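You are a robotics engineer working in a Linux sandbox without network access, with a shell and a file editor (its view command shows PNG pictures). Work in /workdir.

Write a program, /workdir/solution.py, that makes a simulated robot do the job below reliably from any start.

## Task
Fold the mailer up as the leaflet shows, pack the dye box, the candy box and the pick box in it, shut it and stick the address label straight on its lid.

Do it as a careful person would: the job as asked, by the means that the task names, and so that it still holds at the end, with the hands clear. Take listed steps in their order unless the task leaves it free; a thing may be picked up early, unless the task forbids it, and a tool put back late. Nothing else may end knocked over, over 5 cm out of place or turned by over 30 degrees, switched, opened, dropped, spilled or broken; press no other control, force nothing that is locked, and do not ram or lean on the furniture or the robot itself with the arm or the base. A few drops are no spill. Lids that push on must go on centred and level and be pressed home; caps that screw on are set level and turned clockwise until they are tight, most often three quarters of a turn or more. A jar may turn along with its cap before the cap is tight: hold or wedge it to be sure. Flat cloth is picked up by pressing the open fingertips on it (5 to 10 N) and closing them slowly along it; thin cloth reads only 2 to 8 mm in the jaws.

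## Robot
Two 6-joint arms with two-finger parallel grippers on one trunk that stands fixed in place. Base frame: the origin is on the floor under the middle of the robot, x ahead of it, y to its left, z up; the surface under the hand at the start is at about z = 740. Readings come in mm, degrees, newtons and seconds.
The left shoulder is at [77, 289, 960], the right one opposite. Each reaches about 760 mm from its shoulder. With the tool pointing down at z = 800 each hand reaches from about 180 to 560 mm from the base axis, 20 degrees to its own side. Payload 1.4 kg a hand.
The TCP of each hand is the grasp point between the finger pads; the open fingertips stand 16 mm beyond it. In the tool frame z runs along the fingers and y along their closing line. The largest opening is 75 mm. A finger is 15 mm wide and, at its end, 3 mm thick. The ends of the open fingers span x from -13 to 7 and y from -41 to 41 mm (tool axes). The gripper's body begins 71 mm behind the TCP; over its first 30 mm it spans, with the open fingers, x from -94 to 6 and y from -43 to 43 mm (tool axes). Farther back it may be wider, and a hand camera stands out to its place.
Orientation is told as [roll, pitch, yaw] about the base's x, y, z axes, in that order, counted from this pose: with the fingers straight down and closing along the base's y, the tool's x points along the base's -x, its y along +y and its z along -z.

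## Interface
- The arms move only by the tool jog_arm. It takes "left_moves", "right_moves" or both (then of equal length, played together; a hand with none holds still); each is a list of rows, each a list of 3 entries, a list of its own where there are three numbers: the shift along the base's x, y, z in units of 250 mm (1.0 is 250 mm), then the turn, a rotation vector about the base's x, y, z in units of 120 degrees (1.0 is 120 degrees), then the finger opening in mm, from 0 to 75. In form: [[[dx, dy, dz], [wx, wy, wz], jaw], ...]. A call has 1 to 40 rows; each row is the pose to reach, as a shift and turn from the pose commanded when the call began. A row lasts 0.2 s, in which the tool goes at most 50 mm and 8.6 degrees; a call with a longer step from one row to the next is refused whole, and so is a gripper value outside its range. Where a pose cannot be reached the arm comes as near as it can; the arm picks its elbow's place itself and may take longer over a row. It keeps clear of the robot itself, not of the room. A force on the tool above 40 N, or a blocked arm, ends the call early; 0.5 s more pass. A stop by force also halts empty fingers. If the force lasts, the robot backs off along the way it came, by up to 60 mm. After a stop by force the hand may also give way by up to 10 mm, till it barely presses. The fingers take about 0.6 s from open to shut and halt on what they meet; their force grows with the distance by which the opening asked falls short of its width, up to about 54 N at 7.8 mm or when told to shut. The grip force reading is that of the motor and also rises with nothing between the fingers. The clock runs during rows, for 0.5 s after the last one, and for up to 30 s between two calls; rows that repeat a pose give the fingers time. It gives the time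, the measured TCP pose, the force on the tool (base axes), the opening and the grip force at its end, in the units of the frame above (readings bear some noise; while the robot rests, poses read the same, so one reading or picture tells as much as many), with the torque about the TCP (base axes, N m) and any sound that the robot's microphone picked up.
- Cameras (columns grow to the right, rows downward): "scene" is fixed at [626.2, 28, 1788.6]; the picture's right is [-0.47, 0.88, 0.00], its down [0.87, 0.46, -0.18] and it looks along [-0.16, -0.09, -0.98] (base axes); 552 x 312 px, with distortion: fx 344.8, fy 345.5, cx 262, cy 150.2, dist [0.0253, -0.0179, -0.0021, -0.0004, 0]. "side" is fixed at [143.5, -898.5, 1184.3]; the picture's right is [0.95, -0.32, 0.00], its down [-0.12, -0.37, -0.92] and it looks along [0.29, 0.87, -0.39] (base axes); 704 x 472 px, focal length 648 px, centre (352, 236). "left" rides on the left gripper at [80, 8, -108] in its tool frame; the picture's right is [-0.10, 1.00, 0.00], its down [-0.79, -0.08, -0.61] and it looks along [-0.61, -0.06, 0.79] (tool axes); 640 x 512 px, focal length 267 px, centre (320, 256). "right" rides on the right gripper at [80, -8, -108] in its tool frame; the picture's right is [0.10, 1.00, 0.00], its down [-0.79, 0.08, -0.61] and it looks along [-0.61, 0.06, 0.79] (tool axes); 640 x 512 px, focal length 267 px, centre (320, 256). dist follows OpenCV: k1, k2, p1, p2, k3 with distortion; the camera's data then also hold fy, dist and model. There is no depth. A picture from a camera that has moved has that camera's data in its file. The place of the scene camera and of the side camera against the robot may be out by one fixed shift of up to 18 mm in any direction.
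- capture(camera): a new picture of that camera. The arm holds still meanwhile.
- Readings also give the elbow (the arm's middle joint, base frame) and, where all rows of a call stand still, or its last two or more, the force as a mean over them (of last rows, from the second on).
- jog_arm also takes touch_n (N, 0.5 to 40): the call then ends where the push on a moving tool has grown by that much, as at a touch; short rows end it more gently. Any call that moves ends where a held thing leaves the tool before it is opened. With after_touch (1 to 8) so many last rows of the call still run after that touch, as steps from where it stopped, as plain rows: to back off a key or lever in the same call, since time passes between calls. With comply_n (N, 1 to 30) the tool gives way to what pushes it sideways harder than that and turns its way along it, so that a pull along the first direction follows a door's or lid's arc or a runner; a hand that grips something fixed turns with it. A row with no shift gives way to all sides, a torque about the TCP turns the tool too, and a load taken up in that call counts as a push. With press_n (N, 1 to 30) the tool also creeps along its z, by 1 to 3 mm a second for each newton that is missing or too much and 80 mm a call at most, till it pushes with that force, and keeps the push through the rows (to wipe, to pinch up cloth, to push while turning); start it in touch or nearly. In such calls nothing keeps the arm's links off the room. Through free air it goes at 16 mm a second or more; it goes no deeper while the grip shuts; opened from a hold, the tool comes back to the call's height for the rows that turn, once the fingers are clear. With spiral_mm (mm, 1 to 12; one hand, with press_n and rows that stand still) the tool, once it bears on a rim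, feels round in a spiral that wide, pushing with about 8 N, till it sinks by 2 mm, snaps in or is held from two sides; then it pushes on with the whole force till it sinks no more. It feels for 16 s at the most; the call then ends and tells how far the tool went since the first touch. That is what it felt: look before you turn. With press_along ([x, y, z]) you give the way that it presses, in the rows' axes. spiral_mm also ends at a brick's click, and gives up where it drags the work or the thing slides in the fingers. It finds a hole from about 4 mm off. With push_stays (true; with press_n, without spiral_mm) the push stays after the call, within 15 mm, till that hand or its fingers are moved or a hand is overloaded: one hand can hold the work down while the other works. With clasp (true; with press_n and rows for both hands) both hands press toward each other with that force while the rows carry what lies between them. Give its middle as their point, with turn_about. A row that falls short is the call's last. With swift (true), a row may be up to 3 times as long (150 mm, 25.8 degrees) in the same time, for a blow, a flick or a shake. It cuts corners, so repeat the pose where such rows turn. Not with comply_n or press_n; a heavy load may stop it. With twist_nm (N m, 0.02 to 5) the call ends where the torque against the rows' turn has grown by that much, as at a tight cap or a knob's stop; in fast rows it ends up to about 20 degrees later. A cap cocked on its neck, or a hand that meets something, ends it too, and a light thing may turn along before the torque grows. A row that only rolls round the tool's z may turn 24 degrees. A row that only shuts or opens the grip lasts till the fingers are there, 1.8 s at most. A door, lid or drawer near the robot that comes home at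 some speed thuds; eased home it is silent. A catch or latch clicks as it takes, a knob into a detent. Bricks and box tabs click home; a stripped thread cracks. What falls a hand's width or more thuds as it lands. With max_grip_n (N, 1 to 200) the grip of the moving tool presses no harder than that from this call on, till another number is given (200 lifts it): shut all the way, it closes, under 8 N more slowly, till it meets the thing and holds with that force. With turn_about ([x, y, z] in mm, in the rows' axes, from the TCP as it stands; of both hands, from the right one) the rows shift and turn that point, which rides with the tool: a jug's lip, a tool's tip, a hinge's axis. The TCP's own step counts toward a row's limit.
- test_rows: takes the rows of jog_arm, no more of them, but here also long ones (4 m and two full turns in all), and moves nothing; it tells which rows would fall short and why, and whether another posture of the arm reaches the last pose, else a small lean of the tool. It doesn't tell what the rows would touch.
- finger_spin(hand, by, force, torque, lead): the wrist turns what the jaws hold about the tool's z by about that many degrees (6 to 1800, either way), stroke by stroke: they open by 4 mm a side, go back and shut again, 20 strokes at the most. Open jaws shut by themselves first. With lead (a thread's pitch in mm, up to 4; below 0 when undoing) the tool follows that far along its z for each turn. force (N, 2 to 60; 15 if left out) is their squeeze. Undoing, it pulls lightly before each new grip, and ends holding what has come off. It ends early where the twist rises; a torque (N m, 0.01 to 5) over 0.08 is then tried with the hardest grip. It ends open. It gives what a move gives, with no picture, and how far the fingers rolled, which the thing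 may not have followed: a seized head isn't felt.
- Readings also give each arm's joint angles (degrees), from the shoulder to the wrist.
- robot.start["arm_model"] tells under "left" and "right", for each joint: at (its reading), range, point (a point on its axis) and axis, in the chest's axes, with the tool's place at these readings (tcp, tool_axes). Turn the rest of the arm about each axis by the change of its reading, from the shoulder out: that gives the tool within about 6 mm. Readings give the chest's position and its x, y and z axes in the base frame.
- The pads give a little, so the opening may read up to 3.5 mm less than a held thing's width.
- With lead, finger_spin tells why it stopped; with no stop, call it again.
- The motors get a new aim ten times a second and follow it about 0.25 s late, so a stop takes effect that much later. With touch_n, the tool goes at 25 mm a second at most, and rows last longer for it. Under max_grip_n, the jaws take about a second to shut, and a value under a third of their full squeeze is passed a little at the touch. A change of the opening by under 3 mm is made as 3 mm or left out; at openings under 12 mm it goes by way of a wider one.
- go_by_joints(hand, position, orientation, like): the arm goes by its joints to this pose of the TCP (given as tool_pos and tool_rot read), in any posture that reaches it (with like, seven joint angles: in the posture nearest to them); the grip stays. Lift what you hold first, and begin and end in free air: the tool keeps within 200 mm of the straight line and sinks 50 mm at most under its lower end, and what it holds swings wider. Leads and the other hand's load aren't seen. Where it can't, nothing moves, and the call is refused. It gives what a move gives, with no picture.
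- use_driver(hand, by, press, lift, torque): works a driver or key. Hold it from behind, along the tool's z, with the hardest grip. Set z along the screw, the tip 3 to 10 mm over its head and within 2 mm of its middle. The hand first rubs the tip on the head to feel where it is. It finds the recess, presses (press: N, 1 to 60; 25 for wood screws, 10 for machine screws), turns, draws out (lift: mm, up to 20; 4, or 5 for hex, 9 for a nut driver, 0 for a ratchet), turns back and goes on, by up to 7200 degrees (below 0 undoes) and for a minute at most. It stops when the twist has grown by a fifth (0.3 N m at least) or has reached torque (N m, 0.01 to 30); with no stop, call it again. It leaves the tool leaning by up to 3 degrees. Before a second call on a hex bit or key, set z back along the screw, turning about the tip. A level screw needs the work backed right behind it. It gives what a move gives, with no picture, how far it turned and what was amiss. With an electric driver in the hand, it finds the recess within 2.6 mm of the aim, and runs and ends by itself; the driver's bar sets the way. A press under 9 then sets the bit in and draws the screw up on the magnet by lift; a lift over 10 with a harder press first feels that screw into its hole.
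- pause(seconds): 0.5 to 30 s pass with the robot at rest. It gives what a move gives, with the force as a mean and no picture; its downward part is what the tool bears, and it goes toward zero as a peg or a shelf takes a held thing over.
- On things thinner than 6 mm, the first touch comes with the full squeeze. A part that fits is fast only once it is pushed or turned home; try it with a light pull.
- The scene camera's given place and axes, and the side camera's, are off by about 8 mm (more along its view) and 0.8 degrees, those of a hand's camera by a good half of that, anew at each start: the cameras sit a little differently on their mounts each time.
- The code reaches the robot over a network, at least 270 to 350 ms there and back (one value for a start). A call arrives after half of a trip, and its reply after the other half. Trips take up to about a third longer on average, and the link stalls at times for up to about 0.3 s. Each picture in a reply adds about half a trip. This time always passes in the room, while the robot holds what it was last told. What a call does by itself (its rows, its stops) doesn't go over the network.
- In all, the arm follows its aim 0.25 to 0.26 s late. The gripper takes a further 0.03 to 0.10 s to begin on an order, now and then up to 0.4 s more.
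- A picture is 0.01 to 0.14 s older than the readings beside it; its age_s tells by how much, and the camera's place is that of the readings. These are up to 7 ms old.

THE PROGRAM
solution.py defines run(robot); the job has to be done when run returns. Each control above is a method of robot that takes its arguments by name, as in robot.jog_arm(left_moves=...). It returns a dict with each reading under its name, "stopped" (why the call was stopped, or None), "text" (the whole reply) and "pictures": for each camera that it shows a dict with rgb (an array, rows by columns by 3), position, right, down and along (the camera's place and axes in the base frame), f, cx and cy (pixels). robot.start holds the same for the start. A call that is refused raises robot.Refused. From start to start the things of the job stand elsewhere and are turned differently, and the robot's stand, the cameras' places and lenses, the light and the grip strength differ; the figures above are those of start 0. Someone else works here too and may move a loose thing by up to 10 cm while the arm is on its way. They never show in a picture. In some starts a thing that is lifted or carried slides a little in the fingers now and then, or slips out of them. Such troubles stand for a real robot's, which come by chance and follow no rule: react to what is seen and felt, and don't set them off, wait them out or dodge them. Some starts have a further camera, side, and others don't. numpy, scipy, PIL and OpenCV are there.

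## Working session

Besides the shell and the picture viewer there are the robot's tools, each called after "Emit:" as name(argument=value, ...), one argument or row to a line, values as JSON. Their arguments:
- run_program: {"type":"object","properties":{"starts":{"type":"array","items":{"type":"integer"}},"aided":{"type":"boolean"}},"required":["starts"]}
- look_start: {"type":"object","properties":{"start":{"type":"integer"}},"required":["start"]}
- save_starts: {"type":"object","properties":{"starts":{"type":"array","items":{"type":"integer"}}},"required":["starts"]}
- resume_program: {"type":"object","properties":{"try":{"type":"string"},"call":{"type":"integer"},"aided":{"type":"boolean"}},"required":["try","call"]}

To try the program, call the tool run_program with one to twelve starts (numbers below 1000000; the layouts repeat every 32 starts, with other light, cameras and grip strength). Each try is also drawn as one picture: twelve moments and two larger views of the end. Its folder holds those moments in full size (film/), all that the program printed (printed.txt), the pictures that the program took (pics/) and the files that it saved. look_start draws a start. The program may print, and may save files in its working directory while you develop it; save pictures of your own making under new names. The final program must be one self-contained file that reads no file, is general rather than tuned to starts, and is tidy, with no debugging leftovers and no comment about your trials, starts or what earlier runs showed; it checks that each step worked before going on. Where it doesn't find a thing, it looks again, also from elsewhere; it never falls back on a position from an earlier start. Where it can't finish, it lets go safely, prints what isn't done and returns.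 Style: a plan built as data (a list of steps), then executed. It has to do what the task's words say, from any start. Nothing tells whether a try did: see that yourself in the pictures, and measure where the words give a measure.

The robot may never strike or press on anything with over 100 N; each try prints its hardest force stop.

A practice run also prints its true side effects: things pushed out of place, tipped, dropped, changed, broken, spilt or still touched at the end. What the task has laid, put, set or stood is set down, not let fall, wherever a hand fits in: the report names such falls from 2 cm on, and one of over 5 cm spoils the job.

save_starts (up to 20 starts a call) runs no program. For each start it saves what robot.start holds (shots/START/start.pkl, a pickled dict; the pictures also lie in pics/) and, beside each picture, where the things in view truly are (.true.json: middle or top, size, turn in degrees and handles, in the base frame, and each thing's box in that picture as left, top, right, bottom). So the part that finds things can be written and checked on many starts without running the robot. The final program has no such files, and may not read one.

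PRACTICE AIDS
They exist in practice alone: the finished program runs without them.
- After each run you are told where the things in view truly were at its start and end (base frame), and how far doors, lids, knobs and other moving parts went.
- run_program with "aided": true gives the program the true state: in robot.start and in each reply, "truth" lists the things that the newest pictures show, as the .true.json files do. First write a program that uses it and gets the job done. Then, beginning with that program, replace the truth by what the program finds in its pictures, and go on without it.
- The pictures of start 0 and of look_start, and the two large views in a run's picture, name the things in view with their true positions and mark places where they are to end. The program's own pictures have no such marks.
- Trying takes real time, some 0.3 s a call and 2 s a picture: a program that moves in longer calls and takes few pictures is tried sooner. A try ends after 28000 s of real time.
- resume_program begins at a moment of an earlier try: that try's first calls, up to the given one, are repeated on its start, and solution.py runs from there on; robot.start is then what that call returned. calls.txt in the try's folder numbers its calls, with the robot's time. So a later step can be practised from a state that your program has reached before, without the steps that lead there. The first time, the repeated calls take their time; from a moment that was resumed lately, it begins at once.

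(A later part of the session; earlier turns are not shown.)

Emit:
run_program(
  starts=[0,2,3,5,6,9,15,19,20,27,28,29],
  aided=true,
)

```text
start 0: the program ran to its end; ended at 1248 s after 606 calls; force stops 0; side effects: none; picture: runs/135_start0/film.png
truly, at the start (base frame, mm): mailer middle [522.0, -44.0, 741.0], turned 79.0 degrees; dye box middle [301.0, 245.0, 748.0], turned -142.0 degrees; mailer inside top [518.0, -43.0, 743.0], turned 79.0 degrees; candy box middle [424.0, 231.0, 748.0], turned 67.0 degrees; pick box middle [357.0, -392.0, 748.0], turned 43.0 degrees; address label middle [571.0, -367.0, 815.0], turned -100.0 degrees; mailer left back ear middle [407.0, -150.0, 741.0], turned to 0.0 degrees (shut 90.0, open 0.0); mailer left lid wing middle [316.0, -124.0, 741.0], turned to 0.0 degrees (shut 90.0, open 0.0); mailer right lid wing middle [362.0, 108.0, 741.0], turned to 0.0 degrees (shut 90.0, open 0.0); mailer left outer wall middle [495.0, -180.0, 741.0], turned to -0.0 degrees (shut 90.0, open 0.0); mailer left wall top middle [488.0, -218.0, 741.0], turned to 0.0 degrees (shut 90.0, open 0.0); mailer left inner wall middle [481.0, -255.0, 741.0], turned to 0.0 degrees (shut 90.0, open 0.0); mailer back wall middle [430.0, -26.0, 741.0], turned to -0.0 degrees (shut 90.0, open 0.0); mailer lid middle [339.0, -8.0, 741.0], turned to -0.0 degrees (shut 90.0, open 0.0); mailer tuck flap middle [252.0, 9.0, 741.0], turned to -0.0 degrees (shut 90.0, open 0.0); mailer right back ear middle [455.0, 98.0, 741.0], turned to 0.0 degrees (shut 90.0, open 0.0)
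truly, at the end (base frame, mm): mailer middle [429.0, -95.0, 741.0], turned -101.0 degrees; dye box middle [291.0, 276.0, 748.0], turned 93.0 degrees; mailer inside top [432.0, -96.0, 743.0], turned -101.0 degrees; candy box middle [767.0, 255.0, 748.0], turned 32.0 degrees; pick box middle [423.0, -96.0, 751.0], turned -12.0 degrees; address label middle [571.0, -367.0, 815.0], turned -100.0 degrees; fresh egg middle [318.0, 356.0, 772.0], turned -90.0 degrees; fresh egg middle [390.0, 356.0, 772.0], turned -90.0 degrees; mailer right lid wing middle [459.0, -221.0, 869.0], turned to 14.3 degrees (shut 90.0, open 0.0); fresh egg middle [318.0, 418.0, 772.0], turned -90.0 degrees; fresh egg middle [390.0, 418.0, 772.0], turned -90.0 degrees; pulp tray middle [354.0, 418.0, 749.0], turned -90.0 degrees; mailer right wall top middle [409.0, -193.0, 812.0], turned to 79.1 degrees (shut 90.0, open 0.0); fresh egg middle [318.0, 480.0, 772.0], turned -90.0 degrees; fresh egg middle [390.0, 480.0, 772.0], turned -90.0 degrees; mailer right outer wall middle [408.0, -196.0, 777.0], turned to 89.7 degrees (shut 90.0, open 0.0)
truly, parts that move: mailer left back ear turns from 90 (shut) to 0 (open) degrees: 0 at the start, 0 to 160.4 on the way, 89.5 at the end; mailer left lid wing turns from 90 (shut) to 0 (open) degrees: 0 at the start, 0 to 1.3 on the way, 1 at the end; mailer right lid wing turns from 90 (shut) to 0 (open) degrees: 0 at the start, 0 to 36.6 on the way, 14.3 at the end; mailer left outer wall turns from 90 (shut) to 0 (open) degrees: -0 at the start, -2.1 to 90.2 on the way, 89.7 at the end; mailer left wall top turns from 90 (shut) to 0 (open) degrees: 0 at the start, -1 to 97.5 on the way, 80.6 at the end; mailer left inner wall turns from 90 (shut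) to 0 (open) degrees: 0 at the start, 0 to 108.2 on the way, 98.8 at the end; mailer back wall turns from 90 (shut) to 0 (open) degrees: -0 at the start, -7.3 to 89.2 on the way, 89.2 at the end; mailer lid turns from 90 (shut) to 0 (open) degrees: -0 at the start, -0.7 to 0.8 on the way, -0.5 at the end
0 survey n47 t78 M 515,-43,79 d-7,1,-0 
   look 32 n 107 share 0.91 LBE 6/13
1 lay_out n170 t344 M 425,-51,-95 d-2,-0,0 LBE=69
2 fold_back_ear n243 t491 M 422,-49,-94 d-4,1,-0 RBE=88
3 crease_inner_wall n257 t517 M 418,-50,-93 d-6,-0,-0 RIW=17
4 fold_back_ear n276 t554 M 421,-50,-93 d-3,0,0 LBE=88
5 crease_inner_wall n290 t581 M 417,-50,-93 d-6,1,1 LIW=15
6 crease_front_wall n312 t631 M 436,-49,-94 d-4,0,-0 
7 fold_front_wall n355 t748 M 401,-35,-92 d-4,3,0 RFE=-23 FW=83
8 fold_front_ear n372 t795 M 401,-38,-92 d-5,-0,0 RFE=88 LFE=-18
9 fold_front_ear n389 t840 M 401,-36,-92 d-5,2,0 LFE=88
10 raise_back_wall n396 t854 M 398,-36,-92 d-8,2,0 
11 raise_back_wall n407 t874 M 399,-35,-92 d-7,-0,-0 BW=28
12 raise_back_wall n418 t896 M 398,-35,-91 d-9,0,1 BW=56
13 set_back_wall_upright n420 t899 M 404,-34,-92 d-7,1,0 BW=85
14 fold_right_wall n440 t939 M 405,-34,-92 d-5,1,0 
   look 74 n 442 share 0.50 
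   look 75 n 444 share 0.55 
15 fold_left_wall n476 t1011 M 420,-94,-102 d2,-16,-12 LBE=96 RLW=14 ROW=90 RWT=80 RIW=100
   sits_well p80 ('pick box', (np.True_, np.float64(0.0)))
16 pack_box n498 t1053 M 421,-94,-102 d-8,1,-1 LWT=81 LIW=99 BW=89
   drag_box p88 ('candy box', Frame(x=np.float64(664.1324323241848), y=np.float64(240.73195166854254), yaw=np.int64(210)))
   drag_box p90 ('candy box', Frame(x=np.float64(666.6324323241848), y=np.float64(243.23195166854254), yaw=np.int64(210)))
   drag_box p92 ('candy box', Frame(x=np.float64(669.1324323241848), y=np.float64(243.23195166854254), yaw=np.int64(210)))
   drag_box p94 ('candy box', Frame(x=np.float64(671.6324323241848), y=np.float64(240.73195166854254), yaw=np.int64(210)))
   drag_box p96 ('candy box', Frame(x=np.float64(674.1324323241848), y=np.float64(240.73195166854254), yaw=np.int64(210)))
Could not pack the candy box: a pose is out of reach
   n 579 ['pack_box:2158', 'park_box:2069', 'g:40']
Could not pack the candy box: a pose is out of reach
   n 594 ['pack_box:2158', 'park_box:2069', 'g:40']
FAILED 17 n 604 RuntimeError('step') []
end M 423,-94,-102 d-6,1,-1 LBE=90 LOW=90 LWT=81 LIW=99 RLW=14 RBE=90 BW=89 ROW=90 RWT=79 RIW=100 RFE=90 FW=89 LFE=90 real 1401

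start 2: the program ran to its end; ended at 1530 s after 720 calls; force stops 2, the hardest at 47 N; side effects: none; picture: runs/135_start2/film.png
truly, at the start (base frame, mm): mailer middle [328.0, -88.0, 741.0], turned -100.0 degrees; dye box middle [214.0, 207.0, 748.0], turned -166.0 degrees; mailer inside top [332.0, -88.0, 743.0], turned -100.0 degrees; candy box middle [497.0, 121.0, 748.0], turned -159.0 degrees; pick box middle [346.0, -429.0, 748.0], turned 7.0 degrees; address label middle [457.0, -404.0, 815.0], turned -84.0 degrees; mailer left front ear middle [259.0, 53.0, 741.0], turned to -0.0 degrees (shut 90.0, open 0.0); mailer left outer wall middle [353.0, 49.0, 741.0], turned to -0.0 degrees (shut 90.0, open 0.0); mailer front wall middle [235.0, -71.0, 741.0], turned to 0.0 degrees (shut 90.0, open 0.0); mailer left wall top middle [360.0, 86.0, 741.0], turned to 0.0 degrees (shut 90.0, open 0.0); mailer left inner wall middle [366.0, 123.0, 741.0], turned to 0.0 degrees (shut 90.0, open 0.0); mailer right wall top middle [296.0, -262.0, 741.0], turned to 0.0 degrees (shut 90.0, open 0.0); mailer right outer wall middle [303.0, -224.0, 741.0], turned to -0.0 degrees (shut 90.0, open 0.0); mailer right inner wall middle [289.0, -299.0, 741.0], turned to 0.0 degrees (shut 90.0, open 0.0); mailer left back ear middle [442.0, 20.0, 741.0], turned to 0.0 degrees (shut 90.0, open 0.0); mailer right back ear middle [396.0, -229.0, 741.0], turned to 0.0 degrees (shut 90.0, open 0.0)
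truly, at the end (base frame, mm): mailer middle [409.0, -99.0, 741.0], turned -104.0 degrees; address label middle [454.0, -404.0, 815.0], turned -85.0 degrees; fresh egg middle [290.0, 368.0, 772.0], turned -90.0 degrees; fresh egg middle [290.0, 306.0, 772.0], turned -90.0 degrees; fresh egg middle [290.0, 430.0, 772.0], turned -90.0 degrees; mailer right wall top middle [384.0, -196.0, 812.0], turned to 82.4 degrees (shut 90.0, open 0.0); fresh egg middle [218.0, 368.0, 772.0], turned -90.0 degrees; fresh egg middle [218.0, 306.0, 772.0], turned -90.0 degrees; cooker lid middle [437.0, 378.0, 778.0], turned -88.0 degrees; pulp tray middle [254.0, 368.0, 749.0], turned -90.0 degrees; fresh egg middle [218.0, 430.0, 772.0], turned -90.0 degrees; mailer right outer wall middle [383.0, -199.0, 777.0], turned to 89.7 degrees (shut 90.0, open 0.0); mailer right lid wing middle [387.0, -189.0, 784.0], turned to 89.2 degrees (shut 90.0, open 0.0); water beaker middle [332.0, 488.0, 773.0], turned -90.0 degrees; mailer right inner wall middle [385.0, -193.0, 778.0], turned to 96.9 degrees (shut 90.0, open 0.0); label feeder middle [490.0, -401.0, 777.0], turned -85.0 degrees
truly, parts that move: mailer left front ear turns from 90 (shut) to 0 (open) degrees: -0 at the start, -45.4 to 157.4 on the way, 89.5 at the end; mailer left outer wall turns from 90 (shut) to 0 (open) degrees: -0 at the start, -1.4 to 90.3 on the way, 89.6 at the end; mailer front wall turns from 90 (shut) to 0 (open) degrees: 0 at the start, 0 to 152.6 on the way, 89.2 at the end; mailer left wall top turns from 90 (shut) to 0 (open) degrees: 0 at the start, -1 to 98 on the way, 83.7 at the end; mailer left inner wall turns from 90 (shut) to 0 (open) degrees: 0 at the start, 0 to 108.2 on the way, 95.6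 at the end; mailer right wall top turns from 90 (shut) to 0 (open) degrees: 0 at the start, -0.8 to 97.9 on the way, 82.4 at the end; mailer right outer wall turns from 90 (shut) to 0 (open) degrees: -0 at the start, -0.4 to 90.3 on the way, 89.7 at the end; mailer right inner wall turns from 90 (shut) to 0 (open) degrees: 0 at the start, 0 to 110.4 on the way, 96.9 at the end
0 survey n49 t78 M 338,-87,-100 d10,1,-0 
1 lay_out n139 t263 M 351,-48,-82 d12,1,-0 LBE=68
2 fold_back_ear n198 t378 M 350,-45,-80 d12,0,-0 RBE=87
3 crease_inner_wall n212 t404 M 349,-43,-80 d11,0,-0 RIW=20
4 fold_back_ear n230 t438 M 349,-44,-80 d11,-1,-0 LBE=87
5 crease_inner_wall n243 t463 M 347,-41,-81 d10,2,0 LIW=18
   look 51 n 246 share 0.78 RBE 101/87
6 crease_front_wall n265 t510 M 354,-42,-81 d12,0,0 
7 fold_front_wall n308 t626 M 363,15,-91 d12,2,0 FW=84 RFE=-24
8 fold_front_ear n325 t672 M 366,16,-90 d13,1,-0 LFE=-24 RFE=87
9 fold_front_ear n342 t716 M 364,17,-90 d11,2,0 LFE=88
10 raise_back_wall n349 t730 M 362,17,-90 d9,2,0 
11 raise_back_wall n360 t751 M 361,16,-90 d9,1,0 BW=27
12 raise_back_wall n371 t771 M 364,16,-90 d11,1,-1 BW=57 RBE=90
13 set_back_wall_upright n373 t774 M 370,15,-90 d9,1,0 BW=86
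14 fold_right_wall n391 t810 M 372,14,-89 d9,1,1 
15 fold_left_wall n425 t878 M 418,-98,-102 d12,54,-12 RWT=81 ROW=90 RIW=100 RLW=9 BW=90
   sits_well p72 ('pick box', (np.True_, np.float64(0.0)))
16 pack_box n447 t920 M 420,-97,-101 d10,2,-0 LWT=84 LIW=96
   sits_well p78 ('candy box', (np.True_, np.float64(-2.0)))
17 pack_box n470 t966 M 420,-98,-102 d9,1,-1 LOW=90
   sits_well p84 ('dye box', (np.False_, np.float64(-15.0)))
   sits_well p94 ('dye box', (np.False_, np.float64(-15.0)))
   sits_well p99 ('dye box', (np.False_, np.float64(-15.0)))
   sits_well p104 ('dye box', (np.True_, np.float64(0.0)))
18 pack_box n571 t1200 M 420,-98,-102 d9,1,-1 
19 fold_wing n592 t1250 M 424,-95,-101 d12,2,0 RLW=88
20 fold_wing n633 t1348 M 421,-102,-104 d11,-0,-1 
21 fold_flap n662 t1416 M 420,-105,-103 d10,-1,-1 LLW=86
22 shut_lid n686 t1473 M 419,-98,-104 d10,1,-0 L=91 TF=89
Could not take the label: the right hand was stopped: stopped in row 2 (right hand): the force on the tool passed its limit at 47 N (the readings are from after the stop); the commanded pose is now the measured one
   n 692 ['take_label:2376', 'go:381', 'follow:430']
Could not take the label: the right hand was stopped: stopped in row 1 (right hand): the force on the tool passed its limit at 47 N (the readings are from after the stop); the commanded pose is now the measured one
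   n 708 ['take_label:2376', 'go:381', 'follow:430']
FAILED 23 n 718 RuntimeError('step') []
end M 419,-98,-104 d10,1,-0 RWT=82 ROW=90 RIW=97 RLW=89 LOW=90 LFE=90 FW=89 LWT=84 LBE=90 BW=90 LIW=96 RFE=90 L=91 LLW=89 RBE=90 TF=89 real 1944

start 3: the program ran to its end; ended at 1083 s after 508 calls; force stops 1, the hardest at 40 N; side effects: none; picture: runs/135_start3/film.png
truly, at the start (base frame, mm): mailer middle [424.0, -26.0, 741.0], turned -99.0 degrees; dye box middle [614.0, 205.0, 748.0], turned -121.0 degrees; mailer inside top [428.0, -27.0, 743.0], turned -99.0 degrees; candy box middle [496.0, 313.0, 748.0], turned -177.0 degrees; pick box middle [371.0, -345.0, 748.0], turned -115.0 degrees; address label middle [547.0, -272.0, 815.0], turned -117.0 degrees; mailer right front ear middle [313.0, -137.0, 741.0], turned to -0.0 degrees (shut 90.0, open 0.0); mailer left front ear middle [352.0, 113.0, 741.0], turned to -0.0 degrees (shut 90.0, open 0.0); mailer right outer wall middle [403.0, -163.0, 741.0], turned to -0.0 degrees (shut 90.0, open 0.0); mailer right wall top middle [397.0, -201.0, 741.0], turned to 0.0 degrees (shut 90.0, open 0.0); mailer front wall middle [331.0, -12.0, 741.0], turned to 0.0 degrees (shut 90.0, open 0.0); mailer left outer wall middle [445.0, 110.0, 741.0], turned to -0.0 degrees (shut 90.0, open 0.0); mailer right inner wall middle [391.0, -238.0, 741.0], turned to 0.0 degrees (shut 90.0, open 0.0); mailer left wall top middle [451.0, 148.0, 741.0], turned to 0.0 degrees (shut 90.0, open 0.0); mailer left inner wall middle [457.0, 186.0, 741.0], turned to 0.0 degrees (shut 90.0, open 0.0); mailer right back ear middle [496.0, -166.0, 741.0], turned to 0.0 degrees (shut 90.0, open 0.0)
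truly, at the end (base frame, mm): mailer middle [368.0, -30.0, 741.0], turned -89.0 degrees; dye box middle [598.0, 254.0, 748.0], turned -119.0 degrees; mailer inside top [372.0, -30.0, 743.0], turned -89.0 degrees; candy box middle [496.0, 313.0, 748.0], turned -177.0 degrees; pick box middle [362.0, -32.0, 751.0], turned 180.0 degrees; address label middle [547.0, -272.0, 815.0], turned -117.0 degrees; fresh egg middle [318.0, 406.0, 772.0], turned -90.0 degrees; fresh egg middle [390.0, 406.0, 772.0], turned -90.0 degrees; fresh egg middle [318.0, 468.0, 772.0], turned -90.0 degrees; fresh egg middle [390.0, 468.0, 772.0], turned -90.0 degrees; mailer right lid wing middle [430.0, -148.0, 869.0], turned to 0.4 degrees (shut 90.0, open 0.0); pulp tray middle [354.0, 468.0, 749.0], turned -90.0 degrees; mailer right wall top middle [369.0, -131.0, 812.0], turned to 82.5 degrees (shut 90.0, open 0.0); fresh egg middle [318.0, 530.0, 772.0], turned -90.0 degrees; fresh egg middle [390.0, 530.0, 772.0], turned -90.0 degrees; mailer right outer wall middle [369.0, -134.0, 777.0], turned to 89.6 degrees (shut 90.0, open 0.0)
truly, parts that move: mailer right front ear turns from 90 (shut) to 0 (open) degrees: -0 at the start, -43.9 to 157.6 on the way, 89.5 at the end; mailer left front ear turns from 90 (shut) to 0 (open) degrees: -0 at the start, -43.9 to 157 on the way, 89.5 at the end; mailer right outer wall turns from 90 (shut) to 0 (open) degrees: -0 at the start, -1 to 90 on the way, 89.6 at the end; mailer right wall top turns from 90 (shut) to 0 (open) degrees: 0 at the start, -1.4 to 97.5 on the way, 82.5 at the end; mailer front wall turns from 90 (shut) to 0 (open) degrees: 0 at the start, 0 to 152.2 on the way, 89.4 at the end; mailer left outer wall turns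 from 90 (shut) to 0 (open) degrees: -0 at the start, -0.2 to 90.3 on the way, 89.7 at the end; mailer right inner wall turns from 90 (shut) to 0 (open) degrees: 0 at the start, 0 to 111.3 on the way, 96.9 at the end; mailer left wall top turns from 90 (shut) to 0 (open) degrees: 0 at the start, -1 to 98 on the way, 80.2 at the end
0 survey n45 t79 M 423,-28,-99 d-1,-2,0 
1 lay_out n162 t329 M 383,4,-90 d-0,-2,1 LBE=70
2 fold_back_ear n223 t456 M 382,3,-89 d-0,-1,-0 RBE=88
3 crease_inner_wall n237 t484 M 379,3,-89 d-1,-1,0 RIW=18
4 fold_back_ear n256 t523 M 379,2,-89 d-1,-2,0 LBE=88
5 crease_inner_wall n270 t550 M 376,3,-89 d-2,-2,-0 LIW=18
6 crease_front_wall n290 t598 M 387,0,-89 d-1,-1,-1 FW=28
7 fold_front_wall n333 t716 M 400,-2,-88 d-0,-1,-0 FW=83 LFE=-23
8 fold_front_ear n350 t763 M 400,-3,-88 d0,-2,-0 RFE=88
9 fold_front_ear n367 t809 M 398,-2,-88 d-1,-1,0 LFE=88
10 raise_back_wall n374 t824 M 394,-3,-88 d-5,-2,-0 
11 raise_back_wall n385 t845 M 396,-4,-88 d-3,-2,0 BW=28
   look 64 n 387 share 0.73 BW 49/56
12 raise_back_wall n396 t867 M 395,-5,-88 d-5,-2,-0 BW=56
13 set_back_wall_upright n398 t870 M 398,-4,-88 d-4,-1,0 BW=91 L=-3
14 fold_right_wall n415 t907 M 397,-3,-88 d-5,-0,0 
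15 fold_left_wall n451 t979 M 366,-30,-90 d-43,-11,-1 ROW=90 RWT=83 RIW=97
   sits_well p72 ('pick box', (np.True_, np.float64(0.0)))
Could not pack the pick box: the pick box is not to be found
   n 480 ['pack_box:2158', 'park_box:2060', 'look_for_box:1917']
Could not pack the pick box: the right hand was stopped: stopped in row 14 (right hand): the force on the tool passed its limit at 40 N (the readings are from after the stop); the commanded pose is now the measured one
   n 496 ['pack_box:2158', 'park_box:2060', 'look_for_box:1909']
FAILED 16 n 506 RuntimeError('step') []
end M 366,-31,-89 d-2,-1,-0 RFE=90 ROW=90 LIW=99 RWT=82 FW=89 RIW=97 LWT=80 RBE=90 LFE=90 LBE=90 BW=90 real 1323

start 5: the program ran to its end; ended at 1379 s after 675 calls; force stops 0; side effects: none; picture: runs/135_start5/film.png
truly, at the start (base frame, mm): mailer middle [392.0, -123.0, 741.0], turned -113.0 degrees; dye box middle [354.0, 125.0, 748.0], turned 36.0 degrees; mailer inside top [395.0, -124.0, 743.0], turned -113.0 degrees; candy box middle [649.0, 111.0, 748.0], turned -82.0 degrees; pick box middle [461.0, -430.0, 748.0], turned 54.0 degrees; address label middle [598.0, -422.0, 815.0], turned -88.0 degrees; mailer left front ear middle [357.0, 30.0, 741.0], turned to -0.0 degrees (shut 90.0, open 0.0); mailer front wall middle [306.0, -86.0, 741.0], turned to 0.0 degrees (shut 90.0, open 0.0); mailer right wall top middle [322.0, -285.0, 741.0], turned to 0.0 degrees (shut 90.0, open 0.0); mailer right inner wall middle [307.0, -320.0, 741.0], turned to 0.0 degrees (shut 90.0, open 0.0); mailer right outer wall middle [337.0, -250.0, 741.0], turned to -0.0 degrees (shut 90.0, open 0.0); mailer right front ear middle [257.0, -202.0, 741.0], turned to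 -0.0 degrees (shut 90.0, open 0.0); mailer left outer wall middle [447.0, 5.0, 741.0], turned to -0.0 degrees (shut 90.0, open 0.0); mailer left wall top middle [462.0, 40.0, 741.0], turned to 0.0 degrees (shut 90.0, open 0.0); mailer right back ear middle [427.0, -275.0, 741.0], turned to 0.0 degrees (shut 90.0, open 0.0); mailer left inner wall middle [477.0, 75.0, 741.0], turned to 0.0 degrees (shut 90.0, open 0.0)
truly, at the end (base frame, mm): mailer middle [438.0, -96.0, 741.0], turned -99.0 degrees; dye box middle [579.0, 206.0, 748.0], turned -121.0 degrees; mailer inside top [442.0, -96.0, 743.0], turned -99.0 degrees; candy box middle [737.0, 153.0, 748.0], turned -21.0 degrees; pick box middle [434.0, -98.0, 751.0], turned -8.0 degrees; address label middle [598.0, -422.0, 815.0], turned -88.0 degrees; fresh egg middle [318.0, 307.0, 772.0], turned -90.0 degrees; fresh egg middle [318.0, 369.0, 772.0], turned -90.0 degrees; fresh egg middle [390.0, 307.0, 772.0], turned -90.0 degrees; fresh egg middle [390.0, 369.0, 772.0], turned -90.0 degrees; fresh egg middle [318.0, 431.0, 772.0], turned -90.0 degrees; pulp tray middle [354.0, 369.0, 749.0], turned -90.0 degrees; fresh egg middle [390.0, 431.0, 772.0], turned -90.0 degrees; mailer right lid wing middle [479.0, -222.0, 869.0], turned to 0.4 degrees (shut 90.0, open 0.0); mailer right wall top middle [422.0, -195.0, 812.0], turned to 81.2 degrees (shut 90.0, open 0.0); rack handle middle [307.0, 506.0, 762.0], turned -90.0 degrees
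truly, parts that move: mailer left front ear turns from 90 (shut) to 0 (open) degrees: -0 at the start, -43.5 to 157.5 on the way, 89.5 at the end; mailer front wall turns from 90 (shut) to 0 (open) degrees: 0 at the start, 0 to 152.1 on the way, 89.2 at the end; mailer right wall top turns from 90 (shut) to 0 (open) degrees: 0 at the start, -0.7 to 95.5 on the way, 81.2 at the end; mailer right inner wall turns from 90 (shut) to 0 (open) degrees: 0 at the start, 0 to 109.8 on the way, 98.1 at the end; mailer right outer wall turns from 90 (shut) to 0 (open) degrees: -0 at the start, -0.1 to 90.3 on the way, 89.7 at the end; mailer right front ear turns from 90 (shut) to 0 (open) degrees: -0 at the start, -43.5 to 157.1 on the way, 89.5 at the end; mailer left outer wall turns from 90 (shut) to 0 (open) degrees: -0 at the start, -0.9 to 90.3 on the way, 89.6 at the end; mailer left wall top turns from 90 (shut) to 0 (open) degrees: 0 at the start, -1 to 97.9 on the way, 84.4 at the end
433,-90,-99 d12,35,-9 RWT=82 RIW=99 ROW=90 LFE=78
   sits_well p72 ('pick box', (np.True_, np.float64(0.0)))
16 pack_box n470 t998 M 435,-89,-98 d-3,7,1 LFE=90 LWT=84 LIW=95
   drag_box p81 ('candy box', Frame(x=np.float64(676.3649589077779), y=np.float64(152.4107206349523), yaw=np.int64(160)))
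   drag_box p82 ('candy box', Frame(x=np.float64(678.8649589077779), y=np.float64(152.4107206349523), yaw=np.int64(160)))
   drag_box p83 ('candy box', Frame(x=np.float64(683.8649589077779), y=np.float64(149.9107206349523), yaw=np.int64(160)))
   drag_box p84 ('candy box', Frame(x=np.float64(686.3649589077779), y=np.float64(149.9107206349523), yaw=np.int64(160)))
   drag_box p85 ('candy box', Frame(x=np.float64(688.8649589077779), y=np.float64(149.9107206349523), yaw=np.int64(160)))
   drag_box p86 ('candy box', Frame(x=np.float64(688.8649589077779), y=np.float64(149.9107206349523), yaw=np.int64(160)))
   drag_box p87 ('candy box', Frame(x=np.float64(688.8649589077779), y=np.float64(149.9107206349523), yaw=np.int64(160)))
   drag_box p88 ('candy box', Frame(x=np.float64(688.8649589077779), y=np.float64(149.9107206349523), yaw=np.int64(160)))
Could not pack the candy box: the candy box cannot be set aside
   n 570 ['pack_box:2158', 'park_box:2070']
   drag_box p91 ('candy box', Frame(x=np.float64(688.8649589077779), y=np.float64(152.4107206349523), yaw=np.int64(160)))
   drag_box p92 ('candy box', Frame(x=np.float64(693.8649589077779), y=np.float64(147.4107206349523), yaw=np.int64(160)))
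   drag_box p93 ('candy box', Frame(x=np.float64(691.3649589077779), y=np.float64(149.9107206349523), yaw=np.int64(160)))
   drag_box p94 ('candy box', Frame(x=np.float64(696.3649589077779), y=np.float64(147.4107206349523), yaw=np.int64(160)))
   drag_box p95 ('candy box', Frame(x=np.float64(673.8649589077779), y=np.float64(147.4107206349523), yaw=np.int64(160)))
   drag_box p96 ('candy box', Frame(x=np.float64(676.3649589077779), y=np.float64(147.4107206349523), yaw=np.int64(160)))
   drag_box p97 ('candy box', Frame(x=np.float64(681.3649589077779), y=np.float64(144.9107206349523), yaw=np.int64(160)))
   drag_box p98 ('candy box', Frame(x=np.float64(683.8649589077779), y=np.float64(144.9107206349523), yaw=np.int64(160)))
Could not pack the candy box: the candy box cannot be set aside
   n 663 ['pack_box:2158', 'park_box:2070']
FAILED 17 n 673 RuntimeError('step') []
end M 436,-91,-98 d-2,5,1 RWT=81 RIW=98 ROW=90 RBE=90 LOW=90 LFE=90 FW=89 LWT=84 LBE=90 LIW=95 BW=89 RFE=90 real 1560

start 6: the program ran to its end; ended at 1518 s after 722 calls; force stops 2, the hardest at 58 N; side effects: none; picture: runs/135_start6/film.png
truly, at the start (base frame, mm): mailer middle [320.0, -88.0, 741.0], turned -102.0 degrees; dye box middle [570.0, 247.0, 748.0], turned -51.0 degrees; mailer inside top [324.0, -89.0, 743.0], turned -102.0 degrees; candy box middle [506.0, 139.0, 748.0], turned 84.0 degrees; pick box middle [473.0, -372.0, 748.0], turned -20.0 degrees; address label middle [575.0, -322.0, 815.0], turned -87.0 degrees; mailer left wall top middle [358.0, 85.0, 741.0], turned to 0.0 degrees (shut 90.0, open 0.0); mailer right outer wall middle [290.0, -223.0, 741.0], turned to -0.0 degrees (shut 90.0, open 0.0); mailer right wall top middle [282.0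, -260.0, 741.0], turned to 0.0 degrees (shut 90.0, open 0.0); mailer left outer wall middle [350.0, 48.0, 741.0], turned to -0.0 degrees (shut 90.0, open 0.0); mailer left inner wall middle [366.0, 122.0, 741.0], turned to 0.0 degrees (shut 90.0, open 0.0); mailer right inner wall middle [274.0, -297.0, 741.0], turned to 0.0 degrees (shut 90.0, open 0.0); mailer right back ear middle [383.0, -231.0, 741.0], turned to 0.0 degrees (shut 90.0, open 0.0); mailer left front ear middle [257.0, 56.0, 741.0], turned to -0.0 degrees (shut 90.0, open 0.0); mailer right front ear middle [202.0, -191.0, 741.0], turned to -0.0 degrees (shut 90.0, open 0.0); mailer left back ear middle [438.0, 16.0, 741.0], turned to 0.0 degrees (shut 90.0, open 0.0)
truly, at the end (base frame, mm): address label middle [450.0, -84.0, 811.0], turned -100.0 degrees; fresh egg middle [340.0, 356.0, 772.0], turned -90.0 degrees; fresh egg middle [268.0, 356.0, 772.0], turned -90.0 degrees; fresh egg middle [340.0, 418.0, 772.0], turned -90.0 degrees; fresh egg middle [268.0, 418.0, 772.0], turned -90.0 degrees; pulp tray middle [304.0, 418.0, 749.0], turned -90.0 degrees; fresh egg middle [340.0, 480.0, 772.0], turned -90.0 degrees; mailer right wall top middle [430.0, -179.0, 812.0], turned to 79.6 degrees (shut 90.0, open 0.0); fresh egg middle [268.0, 480.0, 772.0], turned -90.0 degrees; cooker lid middle [487.0, 428.0, 778.0], turned -88.0 degrees; mailer right outer wall middle [429.0, -183.0, 777.0], turned to 89.7 degrees (shut 90.0, open 0.0); mailer right lid wing middle [433.0, -172.0, 783.0], turned to 89.2 degrees (shut 90.0, open 0.0); mailer right inner wall middle [431.0, -176.0, 778.0], turned to 99.7 degrees (shut 90.0, open 0.0); water beaker middle [382.0, 538.0, 773.0], turned -90.0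 degrees; rack handle middle [257.0, 555.0, 762.0], turned -90.0 degrees; mailer lid middle [447.0, -81.0, 809.0], turned to 91.2 degrees (shut 90.0, open 0.0)
truly, parts that move: mailer left wall top turns from 90 (shut) to 0 (open) degrees: 0 at the start, -1 to 98.3 on the way, 84.2 at the end; mailer right outer wall turns from 90 (shut) to 0 (open) degrees: -0 at the start, -1.4 to 90.3 on the way, 89.7 at the end; mailer right wall top turns from 90 (shut) to 0 (open) degrees: 0 at the start, -0.8 to 96.9 on the way, 79.6 at the end; mailer left outer wall turns from 90 (shut) to 0 (open) degrees: -0 at the start, -0.4 to 90.1 on the way, 89.6 at the end; mailer left inner wall turns from 90 (shut) to 0 (open) degrees: 0 at the start, 0 to 108.1 on the way, 95.2 at the end; mailer right inner wall turns from 90 (shut) to 0 (open) degrees: 0 at the start, 0 to 110.7 on the way, 99.7 at the end; mailer right back ear turns from 90 (shut) to 0 (open) degrees: 0 at the start, 0 to 159.6 on the way, 89.5 at the end; mailer left front ear turns from 90 (shut) to 0 (open) degrees: -0 at the start, -43.5 to 157.1 on the way, 89.5 at the end
-0 
1 lay_out n138 t268 M 367,-69,-91 d-9,-0,1 LBE=71
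2 fold_back_ear n201 t394 M 367,-72,-91 d-9,0,-1 RBE=88
3 crease_inner_wall n214 t420 M 363,-73,-90 d-10,-1,0 RIW=18
4 fold_back_ear n233 t456 M 364,-72,-89 d-9,-1,1 LBE=87
5 crease_inner_wall n247 t483 M 360,-72,-90 d-11,-1,-0 LIW=18
Could not crease the front wall: the right hand was stopped: stopped in row 5 (right hand): the force on the tool passed its limit at 43 N (the readings are from after the stop); the commanded pose is now the measured one
   n 256 ['crease_front_wall:1682', '__enter__:141', 'held_down:1626']
6 crease_front_wall n287 t563 M 363,-71,-89 d-10,-0,-0 FW=28
7 fold_front_wall n344 t711 M 382,-46,-92 d-9,2,0 RFE=-23 FW=84
8 fold_front_ear n363 t760 M 383,-50,-91 d-9,-1,-0 RFE=88 LFE=-23
9 fold_front_ear n380 t806 M 383,-48,-92 d-11,0,0 LFE=87
10 raise_back_wall n387 t820 M 382,-48,-92 d-11,1,-0 
11 raise_back_wall n398 t841 M 382,-49,-92 d-12,-0,-0 LBE=90 BW=28
12 raise_back_wall n409 t861 M 391,-46,-93 d-10,1,-0 BW=58
13 set_back_wall_upright n411 t864 M 399,-49,-92 d-13,1,1 BW=86
14 fold_right_wall n425 t896 M 402,-50,-91 d-12,-0,1 
15 fold_left_wall n459 t963 M 436,-82,-99 d19,4,-9 ROW=90 RWT=80 RIW=100 FW=88 BW=91
   sits_well p74 ('pick box', (np.True_, np.float64(0.0)))
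16 pack_box n481 t1005 M 438,-81,-99 d-11,1,0 LWT=84 LIW=95
   sits_well p85 ('candy box', (np.True_, np.float64(-6.0)))
17 pack_box n520 t1082 M 438,-84,-99 d-11,-2,0 LOW=90
   sits_well p91 ('dye box', (np.True_, np.float64(-2.0)))
18 pack_box n542 t1128 M 438,-84,-99 d-11,-2,0 
19 fold_wing n563 t1179 M 440,-80,-99 d-10,-1,0 RLW=88
20 fold_wing n585 t1231 M 439,-83,-100 d-12,-0,0 
21 fold_flap n614 t1302 M 442,-87,-99 d-9,-4,-0 LLW=87
22 shut_lid n638 t1361 M 438,-85,-100 d-9,-4,0 L=91 TF=89
Could not take the label: the right hand was stopped: stopped in row 2 (right hand): the force on the tool passed its limit at 58 N (the readings are from after the stop); the commanded pose is now the measured one
   n 644 ['take_label:2376', 'go:381', 'follow:430']
23 take_label n663 t1409 M 438,-85,-100 d-9,-4,0 
   find_label_over p113 (([3.6, 2.6], -28.5), 'true', (([1.3, -1.8], 4.0), 853.0))
24 stick_label n685 t1457 M 437,-81,-99 d-10,0,1 
   find_label_over p116 (([2.8, 7.1], 1.5), 'true', (([2.4, 3.5], 0.0), 811.0))
25 press_label n720 t1517 M 437,-80,-100 d-10,1,0 
end M 437,-80,-100 d-10,1,0 ROW=90 RWT=80 RIW=100 RBE=90 RFE=90 RLW=89 LOW=90 LFE=90 LWT=84 LBE=90 FW=89 BW=91 LIW=95 LLW=89 L=91 TF=88 real 1809

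start 9: the program ran to its end; ended at 1419 s after 673 calls; force stops 2, the hardest at 46 N; side effects: none; picture: runs/135_start9/film.png
truly, at the start (base frame, mm): mailer middle [363.0, -172.0, 741.0], turned -86.0 degrees; dye box middle [545.0, 92.0, 748.0], turned -158.0 degrees; mailer inside top [367.0, -172.0, 743.0], turned -86.0 degrees; candy box middle [645.0, 35.0, 748.0], turned -104.0 degrees; pick box middle [450.0, -480.0, 748.0], turned 39.0 degrees; address label middle [625.0, -429.0, 815.0], turned -97.0 degrees; fresh egg middle [318.0, 380.0, 772.0], turned -90.0 degrees; mailer right outer wall middle [372.0, -310.0, 741.0], turned to -0.0 degrees (shut 90.0, open 0.0); fresh egg middle [318.0, 318.0, 772.0], turned -90.0 degrees; mailer right wall top middle [375.0, -349.0, 741.0], turned to 0.0 degrees (shut 90.0, open 0.0); mailer right front ear middle [279.0, -304.0, 741.0], turned to -0.0 degrees (shut 90.0, open 0.0); fresh egg middle [390.0, 380.0, 772.0], turned -90.0 degrees; rack handle middle [307.0, 455.0, 762.0], turned -90.0 degrees; mailer right inner wall middle [377.0, -386.0, 741.0], turned to 0.0 degrees (shut 90.0, open 0.0); fresh egg middle [390.0, 318.0, 772.0], turned -90.0 degrees; mailer right back ear middle [464.0, -292.0, 741.0], turned to 0.0 degrees (shut 90.0, open 0.0)
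truly, at the end (base frame, mm): mailer middle [422.0, -92.0, 741.0], turned -101.0 degrees; address label middle [626.0, -430.0, 815.0], turned -97.0 degrees; fresh egg middle [318.0, 318.0, 772.0], turned -90.0 degrees; fresh egg middle [318.0, 380.0, 772.0], turned -90.0 degrees; fresh egg middle [390.0, 318.0, 772.0], turned -90.0 degrees; fresh egg middle [390.0, 380.0, 772.0], turned -90.0 degrees; fresh egg middle [318.0, 256.0, 772.0], turned -90.0 degrees; fresh egg middle [390.0, 256.0, 772.0], turned -90.0 degrees; pulp tray middle [354.0, 318.0, 749.0], turned -90.0 degrees; mailer right wall top middle [404.0, -190.0, 812.0], turned to 80.1 degrees (shut 90.0, open 0.0); rack handle middle [307.0, 455.0, 762.0], turned -90.0 degrees; water beaker middle [432.0, 438.0, 773.0], turned -90.0 degrees; mailer right outer wall middle [403.0, -194.0, 777.0], turned to 89.7 degrees (shut 90.0, open 0.0); mailer right lid wing middle [406.0, -183.0, 783.0], turned to 89.2 degrees (shut 90.0, open 0.0); mailer right inner wall middle [404.0, -187.0, 778.0], turned to 99.3 degrees (shut 90.0, open 0.0); cooker lid middle [537.0, 328.0, 778.0], turned -88.0 degrees
truly, parts that move: mailer right outer wall turns from 90 (shut) to 0 (open) degrees: -0 at the start, -0.2 to 90.3 on the way, 89.7 at the end; mailer right wall top turns from 90 (shut) to 0 (open) degrees: 0 at the start, -0.4 to 94.6 on the way, 80.1 at the end; mailer right front ear turns from 90 (shut) to 0 (open) degrees: -0 at the start, -43.7 to 157.5 on the way, 89.5 at the end; mailer right inner wall turns from 90 (shut) to 0 (open) degrees: 0 at the start, 0 to 110.1 on the way, 99.3 at the end; mailer right back ear turns from 90 (shut) to 0 (open) degrees: 0 at the start, 0 to 160.6 on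 the way, 89.5 at the end; mailer left outer wall turns from 90 (shut) to 0 (open) degrees: -0 at the start, -0.2 to 90.3 on the way, 89.6 at the end; mailer left wall top turns from 90 (shut) to 0 (open) degrees: 0 at the start, -0.9 to 97.9 on the way, 83.1 at the end; mailer left inner wall turns from 90 (shut) to 0 (open) degrees: 0 at the start, 0 to 105.7 on the way, 96.3 at the end
float64(48.07080868261437), yaw=np.int64(78)))
   drag_box p25 ('candy box', Frame(x=np.float64(521.5), y=np.float64(63.07080868261437), yaw=np.int64(72)))
1 lay_out n153 t287 M 408,-60,-99 d-9,-0,-0 RBE=68
2 fold_back_ear n171 t321 M 408,-60,-99 d-9,0,-0 RBE=88
3 crease_inner_wall n185 t347 M 404,-60,-99 d-11,0,-1 RIW=19
4 fold_back_ear n247 t472 M 409,-61,-100 d-9,-1,0 LBE=89
5 crease_inner_wall n261 t498 M 405,-61,-100 d-11,0,-0 LIW=19
   look 51 n 264 share 0.89 RBE 93/88
6 crease_front_wall n282 t547 M 417,-60,-102 d-8,1,-1 
7 fold_front_wall n325 t664 M 402,-58,-92 d-8,2,-1 RFE=-23 FW=84
8 fold_front_ear n343 t712 M 403,-60,-91 d-8,-0,-0 RFE=88 LFE=-23
9 fold_front_ear n361 t758 M 402,-59,-91 d-11,1,-0 LFE=86
10 raise_back_wall n368 t772 M 398,-60,-92 d-15,-0,-1 
11 raise_back_wall n379 t794 M 393,-55,-92 d-14,1,-1 BW=22
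   look 64 n 381 share 0.73 BW 49/57
12 raise_back_wall n390 t815 M 397,-56,-92 d-15,-1,-1 BW=57
13 set_back_wall_upright n392 t818 M 400,-54,-92 d-14,1,-0 BW=91
14 fold_right_wall n406 t850 M 399,-54,-92 d-15,1,-0 
15 fold_left_wall n437 t914 M 418,-101,-102 d-6,69,-19 ROW=90 RWT=80 RIW=100 LFE=77
   sits_well p72 ('pick box', (np.True_, np.float64(0.0)))
16 pack_box n459 t958 M 415,-98,-101 d-12,2,-0 LWT=83 LIW=96 LFE=90
   sits_well p81 ('candy box', (np.False_, np.float64(15.0)))
   sits_well p86 ('candy box', (np.True_, np.float64(15.0)))
17 pack_box n517 t1079 M 414,-101,-102 d-13,-1,-1 LOW=90
   sits_well p92 ('dye box', (np.True_, np.float64(4.0)))
18 pack_box n539 t1123 M 414,-101,-102 d-13,-1,-1 
19 fold_wing n560 t1176 M 415,-96,-101 d-11,0,-1 RLW=88
20 fold_wing n584 t1232 M 410,-99,-101 d-13,-0,-0 
21 fold_flap n615 t1305 M 414,-103,-102 d-9,-2,-1 LLW=88
22 shut_lid n639 t1363 M 413,-93,-101 d-9,-1,-0 L=91 TF=89
Could not take the label: the right hand was stopped: stopped in row 2 (right hand): the force on the tool passed its limit at 44 N (the readings are from after the stop); the commanded pose is now the measured one
   n 645 ['take_label:2376', 'go:381', 'follow:430']
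Could not take the label: the right hand was stopped: stopped in row 2 (right hand): the force on the tool passed its limit at 46 N (the readings are from after the stop); the commanded pose is now the measured one
   n 661 ['take_label:2376', 'go:381', 'follow:430']
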